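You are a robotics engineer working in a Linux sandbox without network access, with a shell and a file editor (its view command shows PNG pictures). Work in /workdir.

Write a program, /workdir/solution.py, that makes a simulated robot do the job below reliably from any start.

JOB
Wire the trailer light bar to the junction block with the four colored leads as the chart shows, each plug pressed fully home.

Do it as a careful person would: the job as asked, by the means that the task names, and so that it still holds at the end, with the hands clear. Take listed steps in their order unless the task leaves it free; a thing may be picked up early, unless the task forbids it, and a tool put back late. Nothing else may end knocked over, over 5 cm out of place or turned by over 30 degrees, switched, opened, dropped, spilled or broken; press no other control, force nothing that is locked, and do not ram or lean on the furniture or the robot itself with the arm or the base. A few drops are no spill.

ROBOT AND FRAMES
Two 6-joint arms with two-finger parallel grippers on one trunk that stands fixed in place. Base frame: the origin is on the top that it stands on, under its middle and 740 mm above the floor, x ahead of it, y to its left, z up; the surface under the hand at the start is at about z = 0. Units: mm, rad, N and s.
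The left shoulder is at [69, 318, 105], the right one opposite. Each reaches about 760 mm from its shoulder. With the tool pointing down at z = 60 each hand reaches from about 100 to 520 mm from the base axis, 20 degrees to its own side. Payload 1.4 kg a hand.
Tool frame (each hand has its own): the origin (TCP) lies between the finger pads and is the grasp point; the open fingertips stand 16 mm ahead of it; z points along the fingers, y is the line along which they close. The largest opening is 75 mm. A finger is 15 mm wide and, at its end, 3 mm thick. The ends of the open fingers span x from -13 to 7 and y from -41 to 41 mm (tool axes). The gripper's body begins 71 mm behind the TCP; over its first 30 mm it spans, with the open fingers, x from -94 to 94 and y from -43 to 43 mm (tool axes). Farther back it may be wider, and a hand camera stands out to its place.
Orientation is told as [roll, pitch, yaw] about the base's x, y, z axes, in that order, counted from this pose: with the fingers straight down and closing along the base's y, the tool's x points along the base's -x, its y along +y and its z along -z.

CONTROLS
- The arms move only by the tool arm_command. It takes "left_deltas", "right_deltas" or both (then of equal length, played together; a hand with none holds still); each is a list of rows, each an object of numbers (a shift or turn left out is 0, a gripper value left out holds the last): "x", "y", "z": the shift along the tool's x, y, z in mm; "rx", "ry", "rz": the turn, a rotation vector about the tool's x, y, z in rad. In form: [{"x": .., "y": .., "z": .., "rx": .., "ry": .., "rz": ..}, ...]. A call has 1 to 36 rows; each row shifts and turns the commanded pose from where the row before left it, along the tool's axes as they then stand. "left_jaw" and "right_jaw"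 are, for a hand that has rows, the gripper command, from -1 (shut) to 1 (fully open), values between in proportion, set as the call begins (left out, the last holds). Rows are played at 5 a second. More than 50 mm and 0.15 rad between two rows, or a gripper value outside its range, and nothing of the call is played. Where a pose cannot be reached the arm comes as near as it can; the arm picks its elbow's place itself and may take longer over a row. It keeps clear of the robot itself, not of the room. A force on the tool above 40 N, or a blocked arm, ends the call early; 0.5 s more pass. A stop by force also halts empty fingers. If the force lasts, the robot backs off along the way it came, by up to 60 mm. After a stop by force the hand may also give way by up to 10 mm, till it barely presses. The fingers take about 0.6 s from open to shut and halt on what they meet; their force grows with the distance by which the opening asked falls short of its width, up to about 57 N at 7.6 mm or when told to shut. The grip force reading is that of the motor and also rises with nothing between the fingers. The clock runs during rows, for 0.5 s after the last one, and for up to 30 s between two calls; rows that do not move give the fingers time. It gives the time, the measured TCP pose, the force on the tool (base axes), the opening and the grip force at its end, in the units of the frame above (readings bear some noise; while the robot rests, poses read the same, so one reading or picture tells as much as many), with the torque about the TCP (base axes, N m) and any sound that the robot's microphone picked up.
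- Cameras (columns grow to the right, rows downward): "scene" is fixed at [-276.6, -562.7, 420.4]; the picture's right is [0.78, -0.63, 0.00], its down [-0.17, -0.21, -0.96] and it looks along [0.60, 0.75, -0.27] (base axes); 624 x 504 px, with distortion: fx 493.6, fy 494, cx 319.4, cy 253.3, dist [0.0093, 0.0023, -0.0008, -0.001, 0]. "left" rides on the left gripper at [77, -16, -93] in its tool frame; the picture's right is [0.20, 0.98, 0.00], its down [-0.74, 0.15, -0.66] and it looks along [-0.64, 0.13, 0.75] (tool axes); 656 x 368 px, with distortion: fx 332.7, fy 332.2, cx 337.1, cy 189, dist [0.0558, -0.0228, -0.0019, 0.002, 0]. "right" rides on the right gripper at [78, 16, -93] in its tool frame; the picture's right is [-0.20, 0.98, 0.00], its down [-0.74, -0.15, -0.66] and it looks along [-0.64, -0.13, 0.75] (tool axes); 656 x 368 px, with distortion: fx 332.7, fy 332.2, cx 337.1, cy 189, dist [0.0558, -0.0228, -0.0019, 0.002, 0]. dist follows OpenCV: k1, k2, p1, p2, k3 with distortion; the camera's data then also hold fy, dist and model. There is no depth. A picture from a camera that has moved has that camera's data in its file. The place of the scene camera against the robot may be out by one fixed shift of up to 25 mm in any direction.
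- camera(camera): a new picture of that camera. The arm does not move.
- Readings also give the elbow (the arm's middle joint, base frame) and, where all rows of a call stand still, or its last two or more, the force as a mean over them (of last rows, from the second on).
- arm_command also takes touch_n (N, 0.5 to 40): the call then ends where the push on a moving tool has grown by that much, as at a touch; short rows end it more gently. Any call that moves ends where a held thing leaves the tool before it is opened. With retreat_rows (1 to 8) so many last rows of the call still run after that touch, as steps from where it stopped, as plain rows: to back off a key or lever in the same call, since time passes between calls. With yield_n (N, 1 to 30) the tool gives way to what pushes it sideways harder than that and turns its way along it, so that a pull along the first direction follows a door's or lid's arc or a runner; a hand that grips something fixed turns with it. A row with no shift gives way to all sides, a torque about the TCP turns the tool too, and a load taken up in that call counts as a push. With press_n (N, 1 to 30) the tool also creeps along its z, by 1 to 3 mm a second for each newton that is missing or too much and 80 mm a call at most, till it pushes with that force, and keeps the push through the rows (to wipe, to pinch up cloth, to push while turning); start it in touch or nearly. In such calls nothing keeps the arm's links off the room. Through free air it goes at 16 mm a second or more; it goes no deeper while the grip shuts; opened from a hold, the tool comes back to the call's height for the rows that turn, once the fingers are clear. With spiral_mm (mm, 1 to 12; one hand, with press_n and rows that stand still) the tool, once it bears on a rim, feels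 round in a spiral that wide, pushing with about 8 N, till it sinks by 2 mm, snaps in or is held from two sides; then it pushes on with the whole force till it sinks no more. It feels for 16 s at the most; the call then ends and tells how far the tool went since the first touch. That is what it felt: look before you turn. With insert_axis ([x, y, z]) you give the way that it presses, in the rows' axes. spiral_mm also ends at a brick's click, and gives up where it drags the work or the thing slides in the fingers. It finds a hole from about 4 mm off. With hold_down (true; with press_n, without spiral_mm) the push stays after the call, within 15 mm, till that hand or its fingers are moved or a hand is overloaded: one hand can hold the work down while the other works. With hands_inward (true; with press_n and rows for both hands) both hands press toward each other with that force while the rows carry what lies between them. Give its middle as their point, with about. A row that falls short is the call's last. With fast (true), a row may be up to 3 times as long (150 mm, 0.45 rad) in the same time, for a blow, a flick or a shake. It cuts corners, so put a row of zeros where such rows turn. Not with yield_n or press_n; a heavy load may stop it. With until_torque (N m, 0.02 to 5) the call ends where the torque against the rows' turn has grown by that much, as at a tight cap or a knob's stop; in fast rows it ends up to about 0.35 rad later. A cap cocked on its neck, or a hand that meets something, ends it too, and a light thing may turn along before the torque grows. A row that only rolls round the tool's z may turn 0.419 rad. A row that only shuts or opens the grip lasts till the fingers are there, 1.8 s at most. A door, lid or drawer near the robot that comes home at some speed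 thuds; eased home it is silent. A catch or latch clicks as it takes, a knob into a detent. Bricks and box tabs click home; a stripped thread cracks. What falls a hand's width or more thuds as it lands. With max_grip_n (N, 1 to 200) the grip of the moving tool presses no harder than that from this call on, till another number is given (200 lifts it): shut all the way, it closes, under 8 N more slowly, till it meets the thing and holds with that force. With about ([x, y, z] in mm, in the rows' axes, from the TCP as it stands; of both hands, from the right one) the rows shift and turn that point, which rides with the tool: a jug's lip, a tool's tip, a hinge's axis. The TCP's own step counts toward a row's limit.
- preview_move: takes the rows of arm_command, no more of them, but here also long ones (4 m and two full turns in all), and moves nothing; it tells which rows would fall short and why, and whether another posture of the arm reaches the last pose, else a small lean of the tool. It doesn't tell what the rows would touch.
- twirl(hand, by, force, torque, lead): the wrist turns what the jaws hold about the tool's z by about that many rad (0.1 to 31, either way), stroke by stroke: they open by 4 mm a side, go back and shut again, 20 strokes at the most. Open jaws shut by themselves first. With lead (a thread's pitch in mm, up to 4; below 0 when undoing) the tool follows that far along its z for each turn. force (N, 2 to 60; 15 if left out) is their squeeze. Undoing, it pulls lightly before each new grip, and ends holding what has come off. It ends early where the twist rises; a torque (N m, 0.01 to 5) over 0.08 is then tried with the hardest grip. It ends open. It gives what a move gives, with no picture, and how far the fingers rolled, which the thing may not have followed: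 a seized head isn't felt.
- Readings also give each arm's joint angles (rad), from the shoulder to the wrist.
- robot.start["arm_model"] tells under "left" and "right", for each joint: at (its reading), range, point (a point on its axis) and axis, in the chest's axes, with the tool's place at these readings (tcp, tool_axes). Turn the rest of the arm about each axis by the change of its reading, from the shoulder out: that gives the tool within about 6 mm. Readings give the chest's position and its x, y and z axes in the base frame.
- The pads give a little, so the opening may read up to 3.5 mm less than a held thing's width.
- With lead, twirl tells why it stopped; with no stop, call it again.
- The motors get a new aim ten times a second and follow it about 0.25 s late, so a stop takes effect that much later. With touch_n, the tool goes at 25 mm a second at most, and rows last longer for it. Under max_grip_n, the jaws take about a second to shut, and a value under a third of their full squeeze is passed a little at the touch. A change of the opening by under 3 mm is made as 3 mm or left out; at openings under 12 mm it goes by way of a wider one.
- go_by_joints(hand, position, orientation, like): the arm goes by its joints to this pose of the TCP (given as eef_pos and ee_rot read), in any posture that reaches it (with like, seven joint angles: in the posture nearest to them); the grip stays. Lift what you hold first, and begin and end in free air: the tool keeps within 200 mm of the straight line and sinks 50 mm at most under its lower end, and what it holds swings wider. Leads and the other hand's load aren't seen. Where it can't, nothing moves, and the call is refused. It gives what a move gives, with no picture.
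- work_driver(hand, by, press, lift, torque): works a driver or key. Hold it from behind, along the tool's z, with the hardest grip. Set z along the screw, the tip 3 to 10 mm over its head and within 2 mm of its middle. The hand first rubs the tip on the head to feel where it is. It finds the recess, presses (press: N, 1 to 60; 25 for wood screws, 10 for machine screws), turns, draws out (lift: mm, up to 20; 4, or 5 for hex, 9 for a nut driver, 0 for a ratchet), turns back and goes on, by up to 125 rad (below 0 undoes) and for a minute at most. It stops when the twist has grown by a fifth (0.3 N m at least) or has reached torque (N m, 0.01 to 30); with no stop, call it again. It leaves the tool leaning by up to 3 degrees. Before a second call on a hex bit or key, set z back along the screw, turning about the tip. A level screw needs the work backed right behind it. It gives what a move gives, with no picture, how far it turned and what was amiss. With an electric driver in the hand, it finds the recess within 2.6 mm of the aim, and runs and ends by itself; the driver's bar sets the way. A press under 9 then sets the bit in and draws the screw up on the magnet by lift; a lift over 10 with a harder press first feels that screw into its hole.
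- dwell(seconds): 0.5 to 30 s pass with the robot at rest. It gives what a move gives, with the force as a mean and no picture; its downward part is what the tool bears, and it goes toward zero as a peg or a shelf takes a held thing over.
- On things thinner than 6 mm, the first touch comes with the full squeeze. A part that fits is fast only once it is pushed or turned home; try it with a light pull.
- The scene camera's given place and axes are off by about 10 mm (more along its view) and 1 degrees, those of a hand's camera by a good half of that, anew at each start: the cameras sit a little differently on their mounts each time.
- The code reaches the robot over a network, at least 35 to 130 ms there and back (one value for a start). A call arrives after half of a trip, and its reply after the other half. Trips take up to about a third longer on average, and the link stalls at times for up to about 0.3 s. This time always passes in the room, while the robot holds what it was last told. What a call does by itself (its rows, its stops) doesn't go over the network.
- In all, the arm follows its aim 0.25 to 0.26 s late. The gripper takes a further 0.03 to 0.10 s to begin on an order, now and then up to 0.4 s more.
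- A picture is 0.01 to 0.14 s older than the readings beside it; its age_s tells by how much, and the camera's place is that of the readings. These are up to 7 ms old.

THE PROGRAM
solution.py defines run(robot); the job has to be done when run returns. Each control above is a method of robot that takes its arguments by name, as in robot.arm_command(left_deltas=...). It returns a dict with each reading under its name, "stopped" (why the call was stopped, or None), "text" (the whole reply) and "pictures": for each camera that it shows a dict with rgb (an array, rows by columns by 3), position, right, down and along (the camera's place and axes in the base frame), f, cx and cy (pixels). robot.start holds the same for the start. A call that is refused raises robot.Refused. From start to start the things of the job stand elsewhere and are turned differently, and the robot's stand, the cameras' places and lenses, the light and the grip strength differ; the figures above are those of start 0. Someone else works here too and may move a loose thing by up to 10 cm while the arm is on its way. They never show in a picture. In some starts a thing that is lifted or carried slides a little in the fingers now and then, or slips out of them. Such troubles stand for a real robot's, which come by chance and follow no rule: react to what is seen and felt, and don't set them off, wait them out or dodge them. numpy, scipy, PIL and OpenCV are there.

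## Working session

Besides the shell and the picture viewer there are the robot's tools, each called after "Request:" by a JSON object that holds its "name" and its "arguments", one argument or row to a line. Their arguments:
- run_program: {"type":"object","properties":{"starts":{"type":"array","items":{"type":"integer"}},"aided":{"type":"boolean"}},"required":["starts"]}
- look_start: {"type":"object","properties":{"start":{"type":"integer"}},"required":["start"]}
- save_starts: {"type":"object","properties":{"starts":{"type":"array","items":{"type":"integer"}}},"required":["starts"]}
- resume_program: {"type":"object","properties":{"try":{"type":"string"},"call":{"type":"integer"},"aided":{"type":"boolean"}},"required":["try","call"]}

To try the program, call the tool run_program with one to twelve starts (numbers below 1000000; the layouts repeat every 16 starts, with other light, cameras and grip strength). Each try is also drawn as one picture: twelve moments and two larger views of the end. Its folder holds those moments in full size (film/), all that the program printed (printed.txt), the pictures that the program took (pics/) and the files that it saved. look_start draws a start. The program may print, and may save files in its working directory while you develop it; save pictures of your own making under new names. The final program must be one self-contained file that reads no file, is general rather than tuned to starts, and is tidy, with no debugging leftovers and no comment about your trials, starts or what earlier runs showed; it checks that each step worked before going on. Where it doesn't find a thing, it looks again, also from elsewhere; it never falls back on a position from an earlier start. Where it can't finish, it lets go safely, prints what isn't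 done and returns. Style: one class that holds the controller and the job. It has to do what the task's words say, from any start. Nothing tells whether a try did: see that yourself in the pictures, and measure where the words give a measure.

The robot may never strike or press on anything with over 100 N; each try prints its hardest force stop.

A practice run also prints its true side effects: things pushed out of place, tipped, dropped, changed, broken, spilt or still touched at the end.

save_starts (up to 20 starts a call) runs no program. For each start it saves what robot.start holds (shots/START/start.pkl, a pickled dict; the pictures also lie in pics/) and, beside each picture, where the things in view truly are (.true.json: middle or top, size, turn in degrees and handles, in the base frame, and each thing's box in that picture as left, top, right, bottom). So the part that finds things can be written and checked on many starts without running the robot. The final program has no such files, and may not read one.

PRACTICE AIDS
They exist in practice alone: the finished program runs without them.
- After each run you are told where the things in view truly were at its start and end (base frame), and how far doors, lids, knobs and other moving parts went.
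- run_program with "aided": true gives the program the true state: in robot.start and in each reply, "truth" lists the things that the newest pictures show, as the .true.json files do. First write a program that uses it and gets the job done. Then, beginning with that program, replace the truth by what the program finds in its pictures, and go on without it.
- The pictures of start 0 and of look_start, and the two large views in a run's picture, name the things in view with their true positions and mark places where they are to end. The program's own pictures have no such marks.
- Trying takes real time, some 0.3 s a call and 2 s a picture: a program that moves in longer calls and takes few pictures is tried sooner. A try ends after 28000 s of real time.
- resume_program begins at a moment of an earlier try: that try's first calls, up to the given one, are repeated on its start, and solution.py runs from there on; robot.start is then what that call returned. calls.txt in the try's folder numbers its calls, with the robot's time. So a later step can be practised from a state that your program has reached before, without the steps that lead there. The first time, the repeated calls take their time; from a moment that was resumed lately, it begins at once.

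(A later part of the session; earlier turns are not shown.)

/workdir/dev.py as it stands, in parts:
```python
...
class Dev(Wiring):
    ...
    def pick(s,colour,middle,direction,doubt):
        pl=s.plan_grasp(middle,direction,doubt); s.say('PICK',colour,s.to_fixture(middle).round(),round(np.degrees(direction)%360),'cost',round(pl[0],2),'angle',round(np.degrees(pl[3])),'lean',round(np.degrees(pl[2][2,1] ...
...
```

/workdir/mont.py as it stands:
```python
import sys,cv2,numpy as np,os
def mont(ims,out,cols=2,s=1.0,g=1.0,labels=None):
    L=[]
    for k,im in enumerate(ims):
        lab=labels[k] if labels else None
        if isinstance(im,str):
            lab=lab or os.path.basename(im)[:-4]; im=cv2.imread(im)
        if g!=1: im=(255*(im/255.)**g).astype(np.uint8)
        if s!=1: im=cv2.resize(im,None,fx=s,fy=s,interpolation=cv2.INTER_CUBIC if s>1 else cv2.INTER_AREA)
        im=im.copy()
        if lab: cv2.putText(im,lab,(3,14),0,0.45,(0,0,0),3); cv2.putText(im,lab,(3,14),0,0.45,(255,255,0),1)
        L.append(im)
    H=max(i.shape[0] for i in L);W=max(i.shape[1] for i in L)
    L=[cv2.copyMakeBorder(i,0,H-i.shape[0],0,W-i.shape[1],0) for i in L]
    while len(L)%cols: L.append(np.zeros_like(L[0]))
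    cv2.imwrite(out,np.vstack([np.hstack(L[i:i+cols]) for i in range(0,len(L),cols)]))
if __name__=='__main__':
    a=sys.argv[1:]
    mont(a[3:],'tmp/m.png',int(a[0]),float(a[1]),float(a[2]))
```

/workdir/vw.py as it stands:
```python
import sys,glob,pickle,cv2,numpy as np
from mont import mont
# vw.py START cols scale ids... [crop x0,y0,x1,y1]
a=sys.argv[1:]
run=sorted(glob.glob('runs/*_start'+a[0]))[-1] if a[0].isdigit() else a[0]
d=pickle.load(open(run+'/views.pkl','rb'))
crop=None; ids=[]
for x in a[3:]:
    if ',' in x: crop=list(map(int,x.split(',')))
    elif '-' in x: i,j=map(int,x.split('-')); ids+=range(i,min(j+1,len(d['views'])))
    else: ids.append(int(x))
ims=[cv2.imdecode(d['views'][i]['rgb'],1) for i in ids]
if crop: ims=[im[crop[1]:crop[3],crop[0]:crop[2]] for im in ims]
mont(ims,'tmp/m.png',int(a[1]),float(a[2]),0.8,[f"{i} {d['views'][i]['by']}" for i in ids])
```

Request:
{"name": "run_program", "arguments": {
  "starts": [16,17,18,19,20,21,22,23],
  "aided": true
}}

```text
start 16: the program ran to its end; ended at 941 s after 584 calls; force stops 0; side effects: none; picture: runs/022_start16/film.png
truly, at the start (base frame, mm): white lamp lead middle [232.0, 11.0, 3.0]; white bullet plug middle [145.0, 112.0, 7.0], turned -167.0 degrees; white bullet plug middle [181.0, 134.0, 7.0], turned 55.0 degrees; brown lamp lead middle [98.0, 521.0, 3.0]; yellow lamp lead middle [272.0, 593.0, 3.0]; yellow bullet plug middle [257.0, 461.0, 7.0], turned 129.0 degrees; yellow bullet plug middle [298.0, 463.0, 7.0], turned 156.0 degrees; green lamp lead middle [304.0, 3.0, 6.0]; green bullet plug middle [256.0, 124.0, 7.0], turned -158.0 degrees; green bullet plug middle [297.0, 134.0, 7.0], turned 143.0 degrees
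truly, at the end (base frame, mm): white lamp lead middle [356.0, 212.0, 97.0]; white bullet plug middle [416.0, 221.0, 55.0], turned -142.0 degrees; white bullet plug middle [258.0, 339.0, 54.0], turned -131.0 degrees; brown lamp lead middle [376.0, 356.0, 80.0]; brown bullet plug middle [416.0, 320.0, 54.0], turned -129.0 degrees; brown bullet plug middle [258.0, 293.0, 54.0], turned -139.0 degrees; yellow lamp lead middle [311.0, 383.0, 59.0]; yellow bullet plug middle [258.0, 247.0, 54.0], turned -149.0 degrees; yellow bullet plug middle [416.0, 420.0, 54.0], turned -113.0 degrees; green lamp lead middle [357.0, 174.0, 87.0]; green bullet plug middle [416.0, 121.0, 55.0], turned -68.0 degrees; green bullet plug middle [258.0, 201.0, 54.0], turned -154.0 degrees

start 17: the program ran to its end; ended at 2372 s after 1234 calls; force stops 1, the hardest at 40 N; side effects: none; picture: runs/022_start17/film.png
truly, at the start (base frame, mm): white lamp lead middle [191.0, -41.0, 4.0]; white bullet plug middle [145.0, 84.0, 7.0], turned 14.0 degrees; white bullet plug middle [187.0, 91.0, 7.0], turned 18.0 degrees; brown lamp lead middle [132.0, 559.0, 3.0]; brown bullet plug middle [186.0, 438.0, 7.0], turned -176.0 degrees; brown bullet plug middle [221.0, 461.0, 7.0], turned 75.0 degrees; yellow lamp lead middle [287.0, 560.0, 3.0]; yellow bullet plug middle [264.0, 429.0, 7.0], turned 126.0 degrees; yellow bullet plug middle [306.0, 429.0, 7.0], turned 152.0 degrees; green lamp lead middle [258.0, -29.0, 3.0]
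truly, at the end (base frame, mm): white lamp lead middle [303.0, 225.0, 50.0]; white bullet plug middle [258.0, 339.0, 54.0], turned -36.0 degrees; brown lamp lead middle [294.0, 205.0, 39.0]; brown bullet plug middle [258.0, 293.0, 54.0], turned -151.0 degrees; brown bullet plug middle [234.0, 83.0, 8.0], turned -57.0 degrees; yellow lamp lead middle [331.0, 307.0, 51.0]; yellow bullet plug middle [316.0, 176.0, 8.0], turned -142.0 degrees; yellow bullet plug middle [416.0, 420.0, 54.0], turned -103.0 degrees; green lamp lead middle [365.0, 51.0, 74.0]; green bullet plug middle [417.0, 121.0, 55.0], turned -69.0 degrees
Not done: the yellow plug is not in socket 3.
Not done: the brown plug is not in socket TAIL.
Not done: the green plug is not in socket 4.
Not done: the white plug is not in socket GROUND.

start 18: the program ran to its end; ended at 1025 s after 587 calls; force stops 0; side effects: none; picture: runs/022_start18/film.png
truly, at the start (base frame, mm): white lamp lead middle [119.0, -33.0, 3.0]; white bullet plug middle [174.0, 88.0, 7.0], turned 128.0 degrees; white bullet plug middle [209.0, 65.0, 7.0], turned -3.0 degrees; brown lamp lead middle [144.0, 520.0, 3.0]; brown bullet plug middle [211.0, 406.0, 7.0], turned 63.0 degrees; yellow lamp lead middle [307.0, 572.0, 3.0]; yellow bullet plug middle [275.0, 446.0, 7.0], turned 90.0 degrees; yellow bullet plug middle [316.0, 438.0, 7.0], turned 94.0 degrees; green lamp lead middle [305.0, -40.0, 3.0]; green bullet plug middle [261.0, 85.0, 7.0], turned 172.0 degrees; green bullet plug middle [302.0, 93.0, 7.0], turned 42.0 degrees
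truly, at the end (base frame, mm): white lamp lead middle [343.0, 228.0, 66.0]; white bullet plug middle [417.0, 219.0, 56.0], turned -63.0 degrees; white bullet plug middle [259.0, 339.0, 56.0], turned -33.0 degrees; brown lamp lead middle [325.0, 299.0, 68.0]; brown bullet plug middle [258.0, 293.0, 54.0], turned -135.0 degrees; brown bullet plug middle [388.0, 174.0, 37.0], turned -15.0 degrees; yellow lamp lead middle [311.0, 348.0, 77.0]; yellow bullet plug middle [258.0, 247.0, 54.0], turned 126.0 degrees; yellow bullet plug middle [416.0, 420.0, 54.0], turned -109.0 degrees; green lamp lead middle [320.0, 173.0, 58.0]; green bullet plug middle [257.0, 201.0, 55.0], turned -66.0 degrees; green bullet plug middle [416.0, 121.0, 56.0], turned -79.0 degrees
Not done: the brown plug is not in socket TAIL.

start 19: the program ran to its end; ended at 612 s after 381 calls; force stops 0; side effects: none; picture: runs/022_start19/film.png
truly, at the start (base frame, mm): white lamp lead middle [221.0, -33.0, 3.0]; white bullet plug middle [184.0, 94.0, 7.0], turned -19.0 degrees; brown lamp lead middle [198.0, 581.0, 3.0]; brown bullet plug middle [125.0, 471.0, 7.0], turned 127.0 degrees; brown bullet plug middle [163.0, 453.0, 7.0], turned 18.0 degrees; yellow lamp lead middle [300.0, 572.0, 3.0]; yellow bullet plug middle [263.0, 445.0, 7.0], turned 120.0 degrees; yellow bullet plug middle [305.0, 439.0, 7.0], turned 146.0 degrees; green lamp lead middle [306.0, -49.0, 15.0]; green bullet plug middle [286.0, 78.0, 7.0], turned -170.0 degrees; green bullet plug middle [314.0, 82.0, 7.0], turned 178.0 degrees; light bar chart middle [583.0, 305.0, 133.0], turned -96.0 degrees
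truly, at the end (base frame, mm): white lamp lead middle [354.0, 208.0, 90.0]; white bullet plug middle [416.0, 220.0, 54.0], turned -51.0 degrees; white bullet plug middle [259.0, 339.0, 55.0], turned -126.0 degrees; brown lamp lead middle [395.0, 342.0, 82.0]; brown bullet plug middle [416.0, 320.0, 54.0], turned -130.0 degrees; brown bullet plug middle [258.0, 293.0, 54.0], turned -140.0 degrees; yellow lamp lead middle [307.0, 386.0, 65.0]; yellow bullet plug middle [258.0, 247.0, 54.0], turned -150.0 degrees; yellow bullet plug middle [416.0, 420.0, 54.0], turned -114.0 degrees; green lamp lead middle [333.0, 117.0, 67.0]; green bullet plug middle [258.0, 201.0, 55.0], turned -65.0 degrees; green bullet plug middle [416.0, 120.0, 54.0], turned -156.0 degrees; light bar chart middle [583.0, 305.0, 133.0], turned -96.0 degrees

start 20: the program ran to its end; ended at 2269 s after 1191 calls; force stops 0; side effects: none; picture: runs/022_start20/film.png
truly, at the start (base frame, mm): white lamp lead middle [166.0, 38.0, 3.0]; white bullet plug middle [141.0, 168.0, 7.0], turned 164.0 degrees; white bullet plug middle [183.0, 169.0, 7.0], turned 33.0 degrees; brown lamp lead middle [249.0, 545.0, 3.0]; brown bullet plug middle [173.0, 441.0, 7.0], turned 173.0 degrees; brown bullet plug middle [207.0, 416.0, 7.0], turned 135.0 degrees; yellow lamp lead middle [309.0, 556.0, 4.0]; yellow bullet plug middle [292.0, 423.0, 7.0], turned -1.0 degrees; yellow bullet plug middle [335.0, 427.0, 7.0], turned 5.0 degrees; green lamp lead middle [313.0, -14.0, 3.0]; green bullet plug middle [290.0, 113.0, 7.0], turned 121.0 degrees; green bullet plug middle [332.0, 119.0, 7.0], turned 70.0 degrees
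truly, at the end (base frame, mm): white lamp lead middle [351.0, 239.0, 60.0]; white bullet plug middle [416.0, 220.0, 54.0], turned -12.0 degrees; white bullet plug middle [258.0, 339.0, 55.0], turned 138.0 degrees; brown lamp lead middle [306.0, 216.0, 56.0]; brown bullet plug middle [258.0, 293.0, 54.0], turned -141.0 degrees; brown bullet plug middle [331.0, 310.0, 15.0], turned 104.0 degrees; yellow lamp lead middle [385.0, 523.0, 87.0]; yellow bullet plug middle [416.0, 420.0, 54.0], turned -115.0 degrees; yellow bullet plug middle [340.0, 423.0, 11.0], turned -9.0 degrees; green lamp lead middle [378.0, 20.0, 82.0]; green bullet plug middle [416.0, 120.0, 54.0], turned -65.0 degrees; green bullet plug middle [339.0, 122.0, 8.0], turned -174.0 degrees
Not done: the yellow plug is not in socket 3.
Not done: the brown plug is not in socket TAIL.
Not done: the green plug is not in socket 4.

start 21: the program ran to its end; ended at 2008 s after 1145 calls; force stops 0; side effects: none; picture: runs/022_start21/film.png
truly, at the start (base frame, mm): white lamp lead middle [120.0, 7.0, 3.0]; white bullet plug middle [157.0, 134.0, 7.0], turned 24.0 degrees; brown lamp lead middle [96.0, 572.0, 3.0]; brown bullet plug middle [99.0, 439.0, 7.0], turned 161.0 degrees; brown bullet plug middle [141.0, 447.0, 7.0], turned 53.0 degrees; yellow lamp lead middle [300.0, 553.0, 3.0]; yellow bullet plug middle [276.0, 423.0, 7.0], turned 125.0 degrees; yellow bullet plug middle [318.0, 422.0, 7.0], turned 152.0 degrees; green lamp lead middle [265.0, -27.0, 3.0]; green bullet plug middle [284.0, 104.0, 7.0], turned 144.0 degrees; green bullet plug middle [324.0, 91.0, 7.0], turned 13.0 degrees; light bar chart middle [583.0, 257.0, 133.0], turned -94.0 degrees
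truly, at the end (base frame, mm): white lamp lead middle [346.0, 234.0, 65.0]; white bullet plug middle [416.0, 220.0, 54.0], turned -10.0 degrees; white bullet plug middle [258.0, 339.0, 54.0], turned -127.0 degrees; brown lamp lead middle [375.0, 277.0, 67.0]; brown bullet plug middle [258.0, 293.0, 54.0], turned -140.0 degrees; brown bullet plug middle [417.0, 320.0, 55.0], turned 146.0 degrees; yellow lamp lead middle [289.0, 154.0, 46.0]; yellow bullet plug middle [178.0, 153.0, 8.0], turned -165.0 degrees; yellow bullet plug middle [258.0, 247.0, 54.0], turned 123.0 degrees; green lamp lead middle [398.0, 12.0, 95.0]; green bullet plug middle [416.0, 120.0, 54.0], turned -65.0 degrees; green bullet plug middle [333.0, 92.0, 13.0], turned -151.0 degrees; light bar chart middle [583.0, 257.0, 133.0], turned -94.0 degrees
Not done: the yellow plug is not in socket LEFT.
Not done: the green plug is not in socket 4.

start 22: the program ran to its end; ended at 1006 s after 554 calls; force stops 0; side effects: none; picture: runs/022_start22/film.png
truly, at the start (base frame, mm): white lamp lead middle [257.0, -48.0, 3.0]; white bullet plug middle [180.0, 57.0, 7.0], turned -149.0 degrees; white bullet plug middle [218.0, 80.0, 7.0], turned -174.0 degrees; brown lamp lead middle [176.0, 601.0, 3.0]; brown bullet plug middle [173.0, 468.0, 7.0], turned 159.0 degrees; brown bullet plug middle [214.0, 474.0, 7.0], turned 50.0 degrees; yellow lamp lead middle [303.0, 593.0, 3.0]; yellow bullet plug middle [267.0, 465.0, 7.0], turned 120.0 degrees; yellow bullet plug middle [309.0, 460.0, 7.0], turned 147.0 degrees; green lamp lead middle [259.0, -77.0, 4.0]; green bullet plug middle [252.0, 56.0, 7.0], turned -95.0 degrees; green bullet plug middle [296.0, 51.0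, 7.0], turned -129.0 degrees
truly, at the end (base frame, mm): white lamp lead middle [323.0, 207.0, 101.0]; white bullet plug middle [416.0, 220.0, 54.0], turned -140.0 degrees; white bullet plug middle [258.0, 339.0, 54.0], turned -120.0 degrees; brown lamp lead middle [321.0, 384.0, 67.0]; brown bullet plug middle [258.0, 293.0, 54.0], turned -140.0 degrees; yellow lamp lead middle [305.0, 384.0, 66.0]; yellow bullet plug middle [258.0, 247.0, 54.0], turned -154.0 degrees; yellow bullet plug middle [416.0, 420.0, 54.0], turned -119.0 degrees; green lamp lead middle [337.0, 123.0, 94.0]; green bullet plug middle [258.0, 201.0, 54.0], turned -69.0 degrees; green bullet plug middle [416.0, 120.0, 54.0], turned -64.0 degrees
Not done: the brown plug is not in socket TAIL.

start 23: the program ran to its end; ended at 1103 s after 586 calls; force stops 0; side effects: none; picture: runs/022_start23/film.png
truly, at the start (base frame, mm): white lamp lead middle [171.0, -7.0, 3.0]; white bullet plug middle [173.0, 126.0, 7.0], turned 152.0 degrees; white bullet plug middle [214.0, 119.0, 7.0], turned 21.0 degrees; brown lamp lead middle [144.0, 557.0, 3.0]; brown bullet plug middle [152.0, 425.0, 7.0], turned 37.0 degrees; yellow lamp lead middle [210.0, 555.0, 3.0]; yellow bullet plug middle [196.0, 424.0, 7.0], turned 130.0 degrees; yellow bullet plug middle [238.0, 426.0, 7.0], turned 156.0 degrees; green lamp lead middle [312.0, -43.0, 3.0]; green bullet plug middle [277.0, 82.0, 7.0], turned 123.0 degrees; green bullet plug middle [318.0, 92.0, 7.0], turned 81.0 degrees
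truly, at the end (base frame, mm): white lamp lead middle [375.0, 127.0, 59.0]; white bullet plug middle [416.0, 220.0, 54.0], turned -51.0 degrees; white bullet plug middle [216.0, 152.0, 9.0], turned -134.0 degrees; brown lamp lead middle [349.0, 366.0, 83.0]; brown bullet plug middle [258.0, 293.0, 54.0], turned -140.0 degrees; brown bullet plug middle [416.0, 320.0, 54.0], turned -41.0 degrees; yellow lamp lead middle [317.0, 362.0, 64.0]; yellow bullet plug middle [416.0, 420.0, 54.0], turned -113.0 degrees; yellow bullet plug middle [258.0, 247.0, 54.0], turned -149.0 degrees; green lamp lead middle [316.0, 90.0, 57.0]; green bullet plug middle [258.0, 201.0, 54.0], turned -65.0 degrees; green bullet plug middle [416.0, 120.0, 54.0], turned -67.0 degrees
Not done: the white plug is not in socket 1.
```

```bash
cd /workdir; cat > sm.py <<'EOF'
import sys,glob,re
for s in sys.argv[1:]:
    run=sorted(glob.glob('/workdir/runs/*_start'+s))[-1] if s.isdigit() else s; print('==',run[-11:]); line=''; prev=None; cnt=0
    def flush():
        global line,prev,cnt
        if line: 
            key=re.sub(r'#\d+|v\d+','',line)
            if key==prev: cnt+=1
            else:
                if cnt: print('   x',cnt)
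                print(line[:230]); cnt=0
            prev=key
        line=''
    look=0
    for l in open(run+'/log.txt'):
        l=l.rstrip()
        if l.startswith('  LOOK'): look=l.split()[1]
        if l.startswith('SNAP') and ('connect' in l or 'inspect' in l):
            flush(); line='#'+l.split()[1]+' '+re.sub(r"[\[\]',]",'',l.split(' ',5)[5])+':'
        elif l.startswith('PICK'):
            m=re.match(r'PICK \w+ \[\s*(\S+?)\.\s+(\S+?)\.\s+(\S+?)\.\] (\d+) cost (\S+) angle (\S+)',l); line+=f' v{look} pick({m[1]},{m[2]}{","+m[3] if int(m[3])>20 else ""} {m[4]}d a{m[6]})'
        elif l.startswith('SQUARED'): line+=' sq'+l.split()[1]+'>'+l.split()[2]
        elif l.startswith('  GAP'): line+=' piv'+('' if 'True' in l else '!'+l.split()[1])
        elif l.startswith('TROUBLE'): line+=' !'+re.sub(r'the (\w+ )?plug ','',l[8:])
        elif l.startswith('DONE'): line+=' OK'
        elif l.startswith('FAILED'): line+=' fail'
        elif l.startswith('LAID'): line+=' laid'+re.sub(r'\s+',' ',l.split(' ',2)[2]).replace('.','')
        elif l.startswith(('RESULT','Trace','real')) or re.match(r'\w*Error',l): flush(); line=l
        elif l.startswith(('DRAG','FREE','PULL')): line+=' '+l
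        elif 'out of reach' in l: line+=' [reach]'
        elif 'stopped' in l: line+=' [stop:'+('left' if 'left the tool' in l else 'force' if 'force on' in l else 'blocked')+']'
    flush()
EOF
python sm.py 16 17 18 19
```

```text
== 022_start16
#0 yellow LEFT: v7 pick(40,198 274d a61) piv OK
#3 yellow 3: v13 pick(25,119 241d a79) sq7>13.5 piv OK
#6 brown 2: v19 pick(-100,138 290d a61) piv OK
#9 brown TAIL: v25 pick(-143,113 198d a61) sq7>13.5 piv OK
#12 green RIGHT: v31 pick(-5,-149 105d a61) piv OK
#15 green 4: v37 pick(57,-130 99d a61) piv OK
#18 white GROUND: v43 pick(-115,-163 121d a61) piv fail fail !did not go into socket GROUND laid[ 20 -160 9] 240
#23 white GROUND: v50 pick(29,-155 280d a90) piv OK
#26 white 1: v56 pick(-32,-144 156d a70) sq13>15.4 !was not gripped squarely
#27 white 1: v59 pick(-28,-139 156d a70) sq13>14.8 !was not gripped squarely
#28 white 1: v62 pick(-26,-140 156d a70) sq7>13.5 piv!2.0 piv!2.1 !did not stand up
#32 white 1: v70 pick(-53,-186 144d a70) piv!2.0 piv!1.8 !did not stand up laid[ -80 -120 9] 100
#36 :
RESULT 7 7 2:b54/0 3:y54/0 4:g54/1 GROUND:w55/2 LEFT:y54/0 RIGHT:g54/1 TAIL:b54/1 t 804.1
#37 white 1: v80 pick(-65,-117 125d a61) piv!2.1 piv!1.9 !did not stand up laid[ -80 -120 9] 100
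#41 white 1: v86 pick(-68,-116 124d a61) piv OK
#44 :
RESULT 8 8 1:w54/1 2:b54/0 3:y54/0 4:g54/1 GROUND:w55/3 LEFT:y54/0 RIGHT:g55/3 TAIL:b54/1 t 934.4
real time 1677 calls 481 band [5.825 9.893 9.01  7.271 3.537 6.288]
== 022_start17
#0 yellow LEFT: v7 pick(47,162 270d a61) piv OK
#3 yellow 3: v13 pick(34,122 241d a79) piv OK
#6 brown 2: v19 pick(-72,172 303d a61) piv OK
#9 brown TAIL: v25 pick(31,110 204d a90) !the hand did not get down to the brown plug
#10 brown TAIL: v28 pick(7,109 101d a-101) !is out of reach
#11 brown TAIL: v30 pick(9,108 108d a-101) !is out of reach
#12 brown TAIL: v32 pick(9,109 107d a-101) !is out of reach
#13 green RIGHT: v34 pick(51,-181 75d a61) sq7>13.8 piv OK
#16 green 4: v40 pick(43,-123 116d a90) sq7>13.6 piv OK
#19 white GROUND: v46 pick(-111,-192 101d a79) piv!13.0 piv!11.6 !did not stand up laid[ -80 -120 9] 80
#23 white GROUND: v52 pick(-78,-116 92d a61) !the hand did not get down to the white plug
#24 white GROUND: v55 pick(-75,-115 92d a61) !the hand did not get down to the white plug
#25 white GROUND: v58 pick(-75,-113 93d a61) !the hand did not get down to the white plug
#26 white 1: v61 pick(-74,-113 94d a61) !the hand did not get down to the white plug
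#27 white 1: v65 pick(-86,-108 282d a70) !the hand did not get down to the white plug
#28 white 1: v73 pick(-104,-124 125d a70) piv!1.1 piv!1.0 !did not stand up laid[-100 -80 9] 100
#32 white 1: v79 pick(-99,-87 100d a61) piv OK
#35 : !socket 3 is empty again
RESULT 5 4 1:w54/0 2:b54/1 LEFT:y54/0 RIGHT:g54/1 t 745.6
#36 yellow 3: v93 pick(61,-21 220d a-90) [stop:force] sq7>13.8 laid[ 40 -140 9] 260 v96 pick(49,-116 216d a90) piv!13.2 piv!11.9 !did not stand up laid[-100 -40 9] 100
#41 yellow 3: v102 pick(-95,-44 109d a79) piv!10.7 piv!10.1 !did not stand up laid[-100 -40 9] 100
#45 yellow 3: v108 pick(-97,-43 105d a70) piv!12.1 piv!11.3 !did not stand up laid[-100 -40 9] 100
#49 yellow 3: v114 pick(-96,-42 102d a70) piv!16.6 piv!11.6 !did not stand up laid[-100 -40 9] 100
#53 brown TAIL: v120 pick(14,107 151d a-101) !a lead caught on the way
#54 brown TAIL: v122 pick(14,109 147d a-101) !the hand did not get down to the brown plug
#55 brown TAIL: v125 pick(9,110 138d a-90) !the hand did not get down to the brown plug
#56 brown TAIL: v128 pick(9,112 137d a-119) !the hand did not get down to the brown plug
#57 white GROUND: v131 pick(-12,-130 224d a90) sq7>13.8 [stop:left] !slipped out
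#59 white GROUND: v145 pick(99,-102,32 287d a70) !was not gripped squarely
#60 white GROUND: v159 pick(102,-101,32 291d a61) !is not where it was
#61 white GROUND: v172 pick(100,37,33 89d a61) !was not gripped squarely
#62 : !socket 4 is empty again
RESULT 4 4 1:w54/1 2:b54/1 LEFT:y54/1 RIGHT:g54/1 t 1462.5
#63 yellow 3: v179 pick(-101,-39 99d a61) sq7>13.3 piv!0.8 piv!1.0 !did not stand up laid[-100 -40 9] 100
#67 yellow 3: v185 pick(-97,-40 103d a70) piv!13.9 piv!13.8 !did not stand up laid[ 40 -140 9] 60
#71 yellow 3: v191 pick(45,-131 144d a90) sq7>13.8 piv!16.2 !does not sit well in the fingers laid[-100 -40 9] 100
#75 yellow 3: v197 pick(-89,-34 73d a61) sq7>13.6 piv!11.0 piv!10.8 !did not stand up laid[ 40 -140 9] 60
#79 brown TAIL: v203 pick(8,112 138d a90) !is out of reach
#80 brown TAIL: v205 pick(9,111 138d a-101) sq7>0.0 !was not gripped squarely
#81 brown TAIL: v209 pick(-63,118 166d a90) piv!13.6 piv!12.0 !did not stand up laid[-100 -60 9] 100
#85 brown TAIL: v215 pick(-83,-158 254d a90) !the hand did not get down to the brown plug
#86 green 4: v218 pick(-58,-148 124d a79) piv!7.1 piv!6.9 !did not stand up laid[-100 -60 9] 100
#90 green 4: v224 pick(-98,-64 113d a79) sq7>13.6 piv!12.2 piv!10.4 !did not stand up laid[-100 -60 9] 100
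#94 green 4: v230 pick(-97,-67 112d a79) sq7>13.6 piv!11.3 piv!10.1 !did not stand up laid[-100 -60 9] 100
#98 green 4: v236 pick(-98,-63 110d a79) piv!13.2 piv!10.2 !did not stand up laid[-100 -60 9] 100
#102 white GROUND: v253 pick(99,-99,32 81d a70) !the hand did not get down to the white plug
#103 white GROUND: v256 pick(-46,-112 176d a79) !the hand did not get down to the white plug
#104 white GROUND: v259 pick(-43,-113 174d a79) [stop:left] !slipped out
#106 white GROUND: v267 pick(-58,-116 134d a79) !the hand did not get down to the white plug
#107 :
RESULT 4 4 1:w54/0 2:b54/1 LEFT:y54/0 RIGHT:g55/3 t 2367.0
real time 3783 calls 935 band [ 6.202 10.396  9.955  6.38   6.144  8.162]
== 022_start18
#0 yellow LEFT: v7 pick(55,171 259d a61) piv OK
#3 yellow 3: v13 pick(23,121 237d a79) sq13>13.7 piv OK
#6 brown 2: v19 pick(-89,123 290d a61) piv OK
#9 brown TAIL: v25 pick(-41,118 182d a70) [stop:left] !slipped out
#11 brown TAIL: v31 pick(54,-101 201d a90) sq13>0.0 !was not gripped squarely
#12 brown TAIL: v34 pick(61,-102 219d a90) !a straight move is out of reach
#13 brown TAIL: v37 pick(61,-103 219d a90) !a straight move is out of reach
#14 green RIGHT: v40 pick(44,-180 100d a79) piv OK
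#17 green 4: v46 pick(24,-122 121d a61) piv OK
#20 white GROUND: v52 pick(-85,-185 56d a61) piv OK
#23 white 1: v60 pick(54,-133 168d a90) piv OK
#26 :
RESULT 7 7 1:w54/0 2:b54/0 3:y54/1 4:g55/2 GROUND:w55/1 LEFT:y54/1 RIGHT:g54/1 t 638.7
#27 brown TAIL: v70 pick(61,-97 215d a90) sq7>0.5 !was not gripped squarely
#28 brown TAIL: v74 pick(51,-87 196d a90) sq7>0.4 !was not gripped squarely
#29 brown TAIL: v77 pick(56,-97 208d a90) sq13>0.5 !was not gripped squarely
#30 brown TAIL: v80 pick(59,-102 214d a90) !the hand did not get down to the brown plug
#31 :
RESULT 7 7 1:w56/2 2:b54/0 3:y54/1 4:g55/4 GROUND:w56/3 LEFT:y54/1 RIGHT:g56/2 t 786.7
#32 brown TAIL: v98 pick(113,-94,33 257d a61) !the hand did not get down to the brown plug
#33 brown TAIL: v112 pick(127,-97,33 248d a79) !the hand did not get down to the brown plug
#34 brown TAIL: v126 pick(130,-96,33 252d a90) !the hand did not get down to the brown plug
#35 brown TAIL: !no brown plug was found within reach
#36 :
RESULT 7 7 1:w56/2 2:b54/0 3:y54/1 4:g55/2 GROUND:w56/4 LEFT:y54/1 RIGHT:g56/2 t 1018.3
real time 1701 calls 431 band [19.096 10.164 14.247 10.027 16.704 14.537]
== 022_start19
#0 yellow LEFT: v7 pick(44,173 264d a61) piv OK
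#3 yellow 3: v13 pick(26,120 241d a79) sq7>13.5 piv OK
#6 brown 2: v19 pick(-99,188 246d a61) piv OK
#9 brown TAIL: v25 pick(-151,191 173d a61) piv OK
#12 green RIGHT: v31 pick(55,-192 86d a79) piv OK
#15 green 4: v37 pick(45,-149 123d a90) piv OK
#18 white GROUND: v43 pick(-114,-198 115d a70) !no clear way for the arm
   x 2
#21 white GROUND: v46 pick(-114,-198 114d a70) !no clear way for the arm
#22 white 1: v47 pick(-114,-198 115d a70) !no clear way for the arm
#23 white 1: v48 pick(-114,-197 115d a70) !no clear way for the arm
#24 white 1: v49 pick(-113,-198 115d a70) !no clear way for the arm
#25 white 1: v50 pick(-113,-197 115d a70) !no clear way for the arm
#26 :
RESULT 6 6 2:b54/0 3:y54/1 4:g55/2 LEFT:y54/0 RIGHT:g54/0 TAIL:b54/0 t 450.3
#27 white GROUND: v55 pick(-113,-198 115d a70) piv OK
#30 white 1: v61 pick(-65,-135 182d a61) !the hand did not get down to the white plug
#31 white 1: v64 pick(-62,-134 183d a61) sq7>13.4 piv OK
#34 :
RESULT 8 8 1:w55/3 2:b54/0 3:y54/1 4:g55/1 GROUND:w54/0 LEFT:y54/0 RIGHT:g54/0 TAIL:b54/0 t 609.0
real time 1045 calls 303 band [6.091 9.447 8.904 7.726 6.898 5.556]
```

```bash
cd /workdir; python sm.py 20 21 22 23
```

```text
== 022_start20
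#0 yellow LEFT: v7 pick(33,157 270d a61) piv OK
#3 yellow 3: !no yellow plug was found within reach
   x 3
#7 brown 2: v53 pick(-88,173 249d a61) piv OK
#10 brown TAIL: v59 pick(-54,107 350d a79) !a lead caught on the way
#11 brown TAIL: v61 pick(-55,106 172d a-101) !does not sit well in the fingers laid[-100 140 9] 180
#13 brown TAIL: v66 pick(-107,139 169d a79) [stop:left] !slipped out
#15 brown TAIL: v72 pick(-62,-127 122d a90) sq7>13.7 [stop:left] !slipped out
#17 green RIGHT: v76 pick(31,-160 99d a61) piv OK
#20 green 4: !no green plug was found within reach
   x 3
#24 white GROUND: v124 pick(-105,-105 119d a79) !the hand did not get down to the white plug
#25 white GROUND: v127 pick(-113,-97 87d a61) !the hand did not get down to the white plug
#26 white GROUND: v130 pick(-113,-101 134d a61) !the hand did not get down to the white plug
#27 white GROUND: v133 pick(-119,-102 93d a61) piv fail OK
#31 white 1: v143 pick(-96,-140 170d a61) !the hand did not get down to the white plug
#32 white 1: v146 pick(-95,-143 174d a79) !the hand did not get down to the white plug
#33 white 1: v149 pick(-96,-144 180d a90) sq7>13.2 [stop:left] !slipped out
#35 white 1: v155 pick(-56,-128 146d a61) piv!1.8 piv!2.0 !did not stand up laid[-100 -80 9] 100
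#39 :
RESULT 4 4 2:b54/0 GROUND:w54/0 LEFT:y54/1 RIGHT:g54/1 t 1115.4
#40 yellow 3: !no yellow plug was found within reach
   x 3
#44 brown TAIL: v205 pick(-83,-126 145d a61) sq13>15.6 !was not gripped squarely
#45 brown TAIL: v208 pick(-83,-135 155d a61) sq13>15.8 !was not gripped squarely
#46 brown TAIL: v211 pick(-79,-142 159d a61) sq13>15.6 !was not gripped squarely
#47 brown TAIL: v214 pick(-79,-149 163d a61) [stop:left] !slipped out
#49 green 4: !no green plug was found within reach
   x 3
#53 white 1: v257 pick(-115,-109 125d a61) piv OK
#56 :
RESULT 5 5 1:w55/2 2:b54/0 GROUND:w54/0 LEFT:y54/1 RIGHT:g54/1 t 1746.5
#57 yellow 3: !no yellow plug was found within reach
   x 3
#61 brown TAIL: !no brown plug was found within reach
   x 3
#65 green 4: !no green plug was found within reach
   x 3
#69 :
RESULT 5 5 1:w55/2 2:b54/0 GROUND:w54/0 LEFT:y54/1 RIGHT:g54/1 t 2262.8
real time 2813 calls 780 band [ 7.546 10.402  9.545  9.519  8.337 10.211]
== 022_start21
#0 yellow LEFT: v7 pick(58,155 270d a61) sq7>13.9 [stop:left] !slipped out
#2 yellow LEFT: v11 pick(18,130 311d a79) sq7>13.5 piv!7.4 piv fail fail !did not go into socket LEFT laid[ 40 220 9] 100
#8 yellow LEFT: v19 pick(13,195 171d a90) sq7>13.5 piv!16.2 [stop:left] !slipped out
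#11 yellow LEFT: v24 pick(-63,147 314d a70) sq13>14.2 [stop:left] !slipped out
#13 yellow 3: v30 pick(48,-52 105d a70) piv!12.4 piv!11.7 !did not stand up laid[ -80 -120 9] 100
#17 yellow 3: v37 pick(-80,-120 105d a79) piv OK
#20 brown 2: v43 pick(-161,171 280d a61) piv OK
#23 brown TAIL: v49 pick(-96,146 161d a79) piv OK
#26 green RIGHT: v55 pick(25,-167 72d a61) piv OK
#29 green 4: !no green plug was found within reach
   x 3
#33 white GROUND: v106 pick(-142,-131 87d a61) piv fail OK
#37 white 1: v113 pick(-74,-137 178d a61) !the hand did not get down to the white plug
#38 white 1: v116 pick(-73,-140 182d a90) piv OK
#41 :
RESULT 6 6 1:w54/1 2:b54/1 3:y54/0 GROUND:w54/0 RIGHT:g54/0 TAIL:b55/3 t 1229.0
#42 yellow LEFT: v126 pick(-57,-117 123d a61) [stop:left] !slipped out
#44 yellow LEFT: v132 pick(-44,-125 118d a70) sq7>13.5 [stop:left] !slipped out
#46 yellow LEFT: v138 pick(-44,-120 114d a61) sq7>13.5 piv!1.2 piv!1.4 !did not stand up laid[ -80 -120 9] 100
#50 yellow LEFT: v144 pick(-83,-118 108d a61) [stop:left] !slipped out
#52 green 4: !no green plug was found within reach
   x 3
#56 :
RESULT 6 6 1:w54/1 2:b54/1 3:y54/1 GROUND:w54/0 RIGHT:g54/0 TAIL:b55/3 t 1621.3
#57 yellow LEFT: v196 pick(-40,-119 110d a61) sq7>13.5 [stop:left] !slipped out
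#59 yellow LEFT: v202 pick(-43,-120 106d a61) sq7>13.5 piv!1.3 piv!1.3 !did not stand up laid[ -80 -120 9] 100
#63 yellow LEFT: v208 pick(-86,-116 106d a61) sq7>13.5 [stop:left] !slipped out
#65 yellow LEFT: v214 pick(-45,-121 110d a61) sq7>13.5 piv!11.1 piv!9.9 !did not stand up laid[ -80 -120 9] 100
#69 green 4: !no green plug was found within reach
   x 1
#71 green 4: v242 pick(75,-181 98d a79) !is out of reach
#72 green 4: v244 pick(75,-180 102d a61) !is out of reach
#73 :
RESULT 6 6 1:w54/1 2:b54/1 3:y54/1 GROUND:w54/0 RIGHT:g54/0 TAIL:b55/3 t 2003.6
real time 2663 calls 876 band [ 3.    10.6   11.663  8.238  9.237  7.449]
== 022_start22
#0 yellow LEFT: v7 pick(48,194 264d a79) piv OK
#3 yellow 3: v13 pick(1,139 229d a79) piv OK
#6 brown 2: v19 pick(-89,201 277d a61) piv OK
#9 brown TAIL: v28 pick(-49,105 172d a-101) !is out of reach
#10 brown TAIL: v34 pick(-51,104 197d a90) !is out of reach
#11 brown TAIL: v41 pick(-49,105 172d a-90) !is out of reach
#12 brown TAIL: v47 pick(-52,105 194d a61) !a lead caught on the way
#13 green RIGHT: v49 pick(36,-222 83d a61) sq7>13.4 piv OK
#16 green 4: v55 pick(-46,-166 110d a61) !the hand did not get down to the green plug
#17 green 4: v58 pick(-45,-162 110d a90) [stop:left] !slipped out
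#19 green 4: v64 pick(-27,-126 122d a90) piv OK
#22 white GROUND: v70 pick(-74,-185 152d a70) !the hand did not get down to the white plug
#23 white GROUND: v73 pick(-79,-182 153d a61) !the hand did not get down to the white plug
#24 white GROUND: v76 pick(-80,-181 153d a90) piv OK
#27 white 1: v82 pick(-70,-135 161d a61) piv OK
#30 :
RESULT 7 7 1:w54/1 2:b54/0 3:y54/0 4:g54/1 GROUND:w54/0 LEFT:y54/0 RIGHT:g54/0 t 709.0
#31 brown TAIL: v95 pick(-46,102 2d a79) !is out of reach
#32 brown TAIL: v101 pick(-53,104 181d a-101) !is out of reach
#33 brown TAIL: !no brown plug was found within reach
#34 brown TAIL: v118 pick(-47,102 2d a79) !is out of reach
#35 :
RESULT 7 7 1:w54/1 2:b54/0 3:y54/0 4:g54/1 GROUND:w54/0 LEFT:y54/0 RIGHT:g54/0 t 843.9
#36 brown TAIL: v129 pick(-50,104 174d a-101) !is out of reach
#37 brown TAIL: v135 pick(-51,105 196d a61) !is out of reach
#38 brown TAIL: v142 pick(-48,101 153d a-90) !is not where it was
#39 brown TAIL: !no brown plug was found within reach
#40 :
RESULT 7 7 1:w54/1 2:b54/0 3:y54/0 4:g54/1 GROUND:w54/0 LEFT:y54/0 RIGHT:g54/0 t 1001.4
real time 1326 calls 385 band [ 4.164  6.806 13.54   6.705 10.452  4.992]
== 022_start23
#0 yellow LEFT: v7 pick(-65,155 275d a61) piv OK
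#3 yellow 3: v13 pick(-0,139 226d a79) piv OK
#6 brown 2: v19 pick(-147,162 84d a-101) piv OK
#9 brown TAIL: v26 pick(-95,125 175d a70) piv OK
#12 green RIGHT: v32 pick(59,-181 103d a61) piv OK
#15 green 4: v38 pick(51,-138 119d a90) piv OK
#18 white GROUND: v44 pick(-84,-148 79d a61) piv OK
#21 white 1: v50 pick(-32,-120 173d a79) piv!0.9 [stop:left] !slipped out
#24 white 1: v55 pick(-274,-129 276d a61) !is not where it was
#25 white 1: v57 pick(-24,-127 310d a-101) sq7>13.5 [stop:left] !slipped out
#27 white 1: v70 pick(99,33,33 268d a79) !is not where it was
#28 :
RESULT 7 7 2:b54/1 3:y54/1 4:g54/1 GROUND:w54/0 LEFT:y54/1 RIGHT:g54/0 TAIL:b54/1 t 681.9
#29 white 1: v86 pick(102,-106,33 268d a61) !was not gripped squarely
#30 white 1: v99 pick(100,26,33 90d a61) !was not gripped squarely
#31 white 1: v103 pick(-40,-122 132d a70) sq7>13.5 [stop:left] !slipped out
#33 white 1: v107 pick(-276,-131 280d a79) !is not where it was
#34 :
RESULT 7 7 2:b54/1 3:y54/1 4:g54/1 GROUND:w54/0 LEFT:y54/1 RIGHT:g54/0 TAIL:b54/1 t 896.8
#35 white 1: v114 pick(-326,-43 101d a61) [reach] !the arm was stopped on its way
#36 white 1: v115 pick(-43,-117 141d a79) sq13>16.4 !was not gripped squarely
#37 white 1: v118 pick(-42,-125 137d a70) sq13>14.3 [stop:left] !slipped out
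#39 white 1: v131 pick(95,-31,33 88d a79) !is not where it was
#40 :
RESULT 7 7 2:b54/1 3:y54/1 4:g54/1 GROUND:w54/0 LEFT:y54/1 RIGHT:g54/0 TAIL:b54/1 t 1097.3
real time 1542 calls 429 band [ 7.634 10.076  8.171  6.812  8.932  8.635]
```

```bash
cd /workdir; cat > seg.sh <<'EOF'
R=$(ls -d /workdir/runs/*_start$1 | tail -1); [ -d "$1" ] && R=$1; awk "/SNAP $2 /{f=1} /SNAP $3 /{exit} f" $R/log.txt | sed -e 's/lag \[[^]]*\] //' -e 's/  */ /g' | grep -v -E "${5:-zzzz}" | cut -c1-${4:-150}
EOF
sh seg.sh 16 29 32; sh seg.sh 17 20 22; python vw.py 16 4 0.75 62-67 83-85 88-90; cp tmp/m.png tmp/m1.png; python vw.py 17 4 0.75 46-57
```

```text
SNAP 29 call 439 stand_up ['white']
 . 5 travel<carry t 699.4 p [236.4 116.3 77.4] F [2.7, -2.3, 0.5] o 13.5 11.3 
 . 4 travel<carry t 700.7 p [224.4 130.5 79.3] F [0.9, -2.6, 0.4] o 13.5 10.9 
 . 4 travel<carry t 702.1 p [218.2 137.1 44.7] F [-1.0, -0.4, 1.6] o 13.5 10.4 
 . 1 stand_up<stand_up t 703.8 p [217.6 144.7 40.9] F [1.6, -1.8, -0.4] o 13.7 6.5 
 . 15 stand_up<stand_up t 707.4 p [217.2 166.6 39.8] F [0.3, -6.0, 3.9] o 13.5 3.9 
 . 1 grip<stand_up t 708.8 p [217.4 166.6 39.7] F [0.1, -4.7, 5.4] o 12.2 56.8 
 . 3 unload<stand_up t 709.9 p [218. 164.9 39.6] F [-1.5, 1.7, 0.8] o 12.0 56.5 
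 . 4 stand_up<stand_up t 711.3 p [218.8 145.1 75.3] F [-2.0, 0.6, -2.1] o 12.0 57.6 
 LOOK 66 check_hold
 HOLD 66 [ 1.5 0.1 33.2] 36 edge 0.44 c [-11.3 0.1 15.9] tilt 37 truth [-11.2 1. 18.5] 41
 GAP 2.0 False
SNAP 30 call 448 stand_up ['white']
 . 4 travel<carry t 713.0 p [217.2 158.5 46.3] F [0.8, -1.5, 1.2] o 12.0 57.1 
 . 1 stand_up<stand_up t 714.7 p [217.3 165.2 44.3] F [0.7, -1.5, 0.0] o 13.1 6.3 
 . 15 stand_up<stand_up t 718.3 p [217.7 166.6 39.8] F [0.1, -6.0, 4.1] o 13.1 6.3 
 . 1 grip<stand_up t 719.6 p [217.7 166.6 39.8] F [0.4, -5.1, 4.1] o 12.0 57.7 
 . 3 unload<stand_up t 720.8 p [218.2 164.7 39.7] F [0.3, 0.2, -0.6] o 12.0 57.1 
 . 4 stand_up<stand_up t 722.1 p [218.2 144.6 75.5] F [-0.6, -0.3, -1.6] o 11.8 57.4 
 LOOK 67 check_hold
 HOLD 67 [ 1.5 -0.1 33.1] 36 edge 0.43 c [-11.3 -0.1 15.7] tilt 36 truth [-10.6 0.7 18.7] 42
 GAP 2.1 False
TROUBLE the white plug did not stand up
SNAP 31 call 455 lay_down ['white']
 . 5 travel<carry t 724.2 p [197.4 125.8 78.9] F [-1.2, 3.5, -0.9] o 11.8 56.8 
 . 5 travel<carry t 725.8 p [178. 112.5 53.2] F [0.9, 0.3, 0.6] o 10.8 57.1 
 . 1 unload<let_go t 726.5 p [178.4 112.7 53.2] F [0.6, -0.3, -0.4] o 10.8 56.7 
 . 1 grip<let_go t 727.9 p [178.2 112.5 53.2] F [0.3, 0.3, 0.3] o 24.9 0.2 
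SNAP 20 call 264 stand_up ['white']
 . 5 travel<carry t 450.4 p [204.9 75.3 79.5] F [0.8, -2.6, 0.4] o 13.6 10.2 
 . 5 travel<carry t 452.0 p [236.7 118. 79.5] F [1.2, -1.8, 1.1] o 13.6 10.3 
 . 5 travel<carry t 453.5 p [249.8 144.7 37.5] F [-0.3, -0.4, 1.0] o 13.6 10.3 
 . 1 stand_up<stand_up t 455.3 p [250.4 150.9 33.5] F [0.9, -1.1, -0.4] o 13.8 6.6 
 . 15 stand_up<stand_up t 458.9 p [256.1 157.5 36.2] F [-0.4, -7.3, 1.6] o 13.8 5.9 
 . 1 grip<stand_up t 460.2 p [256.1 157.6 36.2] F [-1.0, -7.7, 1.9] o 13.1 59.0 
 . 3 unload<stand_up t 461.4 p [253.1 154.7 35.3] F [-2.2, 1.2, -0.9] o 13.1 58.9 
 . 4 stand_up<stand_up t 462.8 p [253.5 133.9 71.6] F [-0.3, 0.2, -2.2] o 13.1 58.9 
 LOOK 50 check_hold
 HOLD 50 [12.3 0.4 26.7] 47 edge 0.51 c [-3.6 0.4 12.1] tilt 48 truth [-1.7 -0.4 14.6] 62
 GAP 13.0 False
SNAP 21 call 273 stand_up ['white']
 . 4 travel<carry t 464.5 p [251. 149.4 41.6] F [-0.7, -0.9, 1.7] o 13.1 58.9 
 . 1 stand_up<stand_up t 466.2 p [251.7 157.1 37.1] F [0.7, -1.8, 0.7] o 13.8 6.3 
 . 15 stand_up<stand_up t 469.8 p [255.6 158.8 35.2] F [0.1, -6.6, 1.5] o 13.8 5.4 
 . 1 grip<stand_up t 471.2 p [255.6 158.9 35.2] F [0.7, -6.8, 1.2] o 13.1 59.3 
 . 3 unload<stand_up t 472.3 p [253.3 155.6 34.3] F [0.0, -1.2, 0.2] o 13.1 59.0 
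 . 4 stand_up<stand_up t 473.9 p [251.9 134.4 71.4] F [-2.7, 1.3, -1.3] o 13.1 58.9 
 LOOK 51 check_hold
 HOLD 51 [ 9.6 0.5 29.3] 44 edge 0.52 c [-5.3 0.5 13.8] tilt 44 truth [-3.1 -0.9 14.5] 58
 GAP 11.6 False
TROUBLE the white plug did not stand up
```

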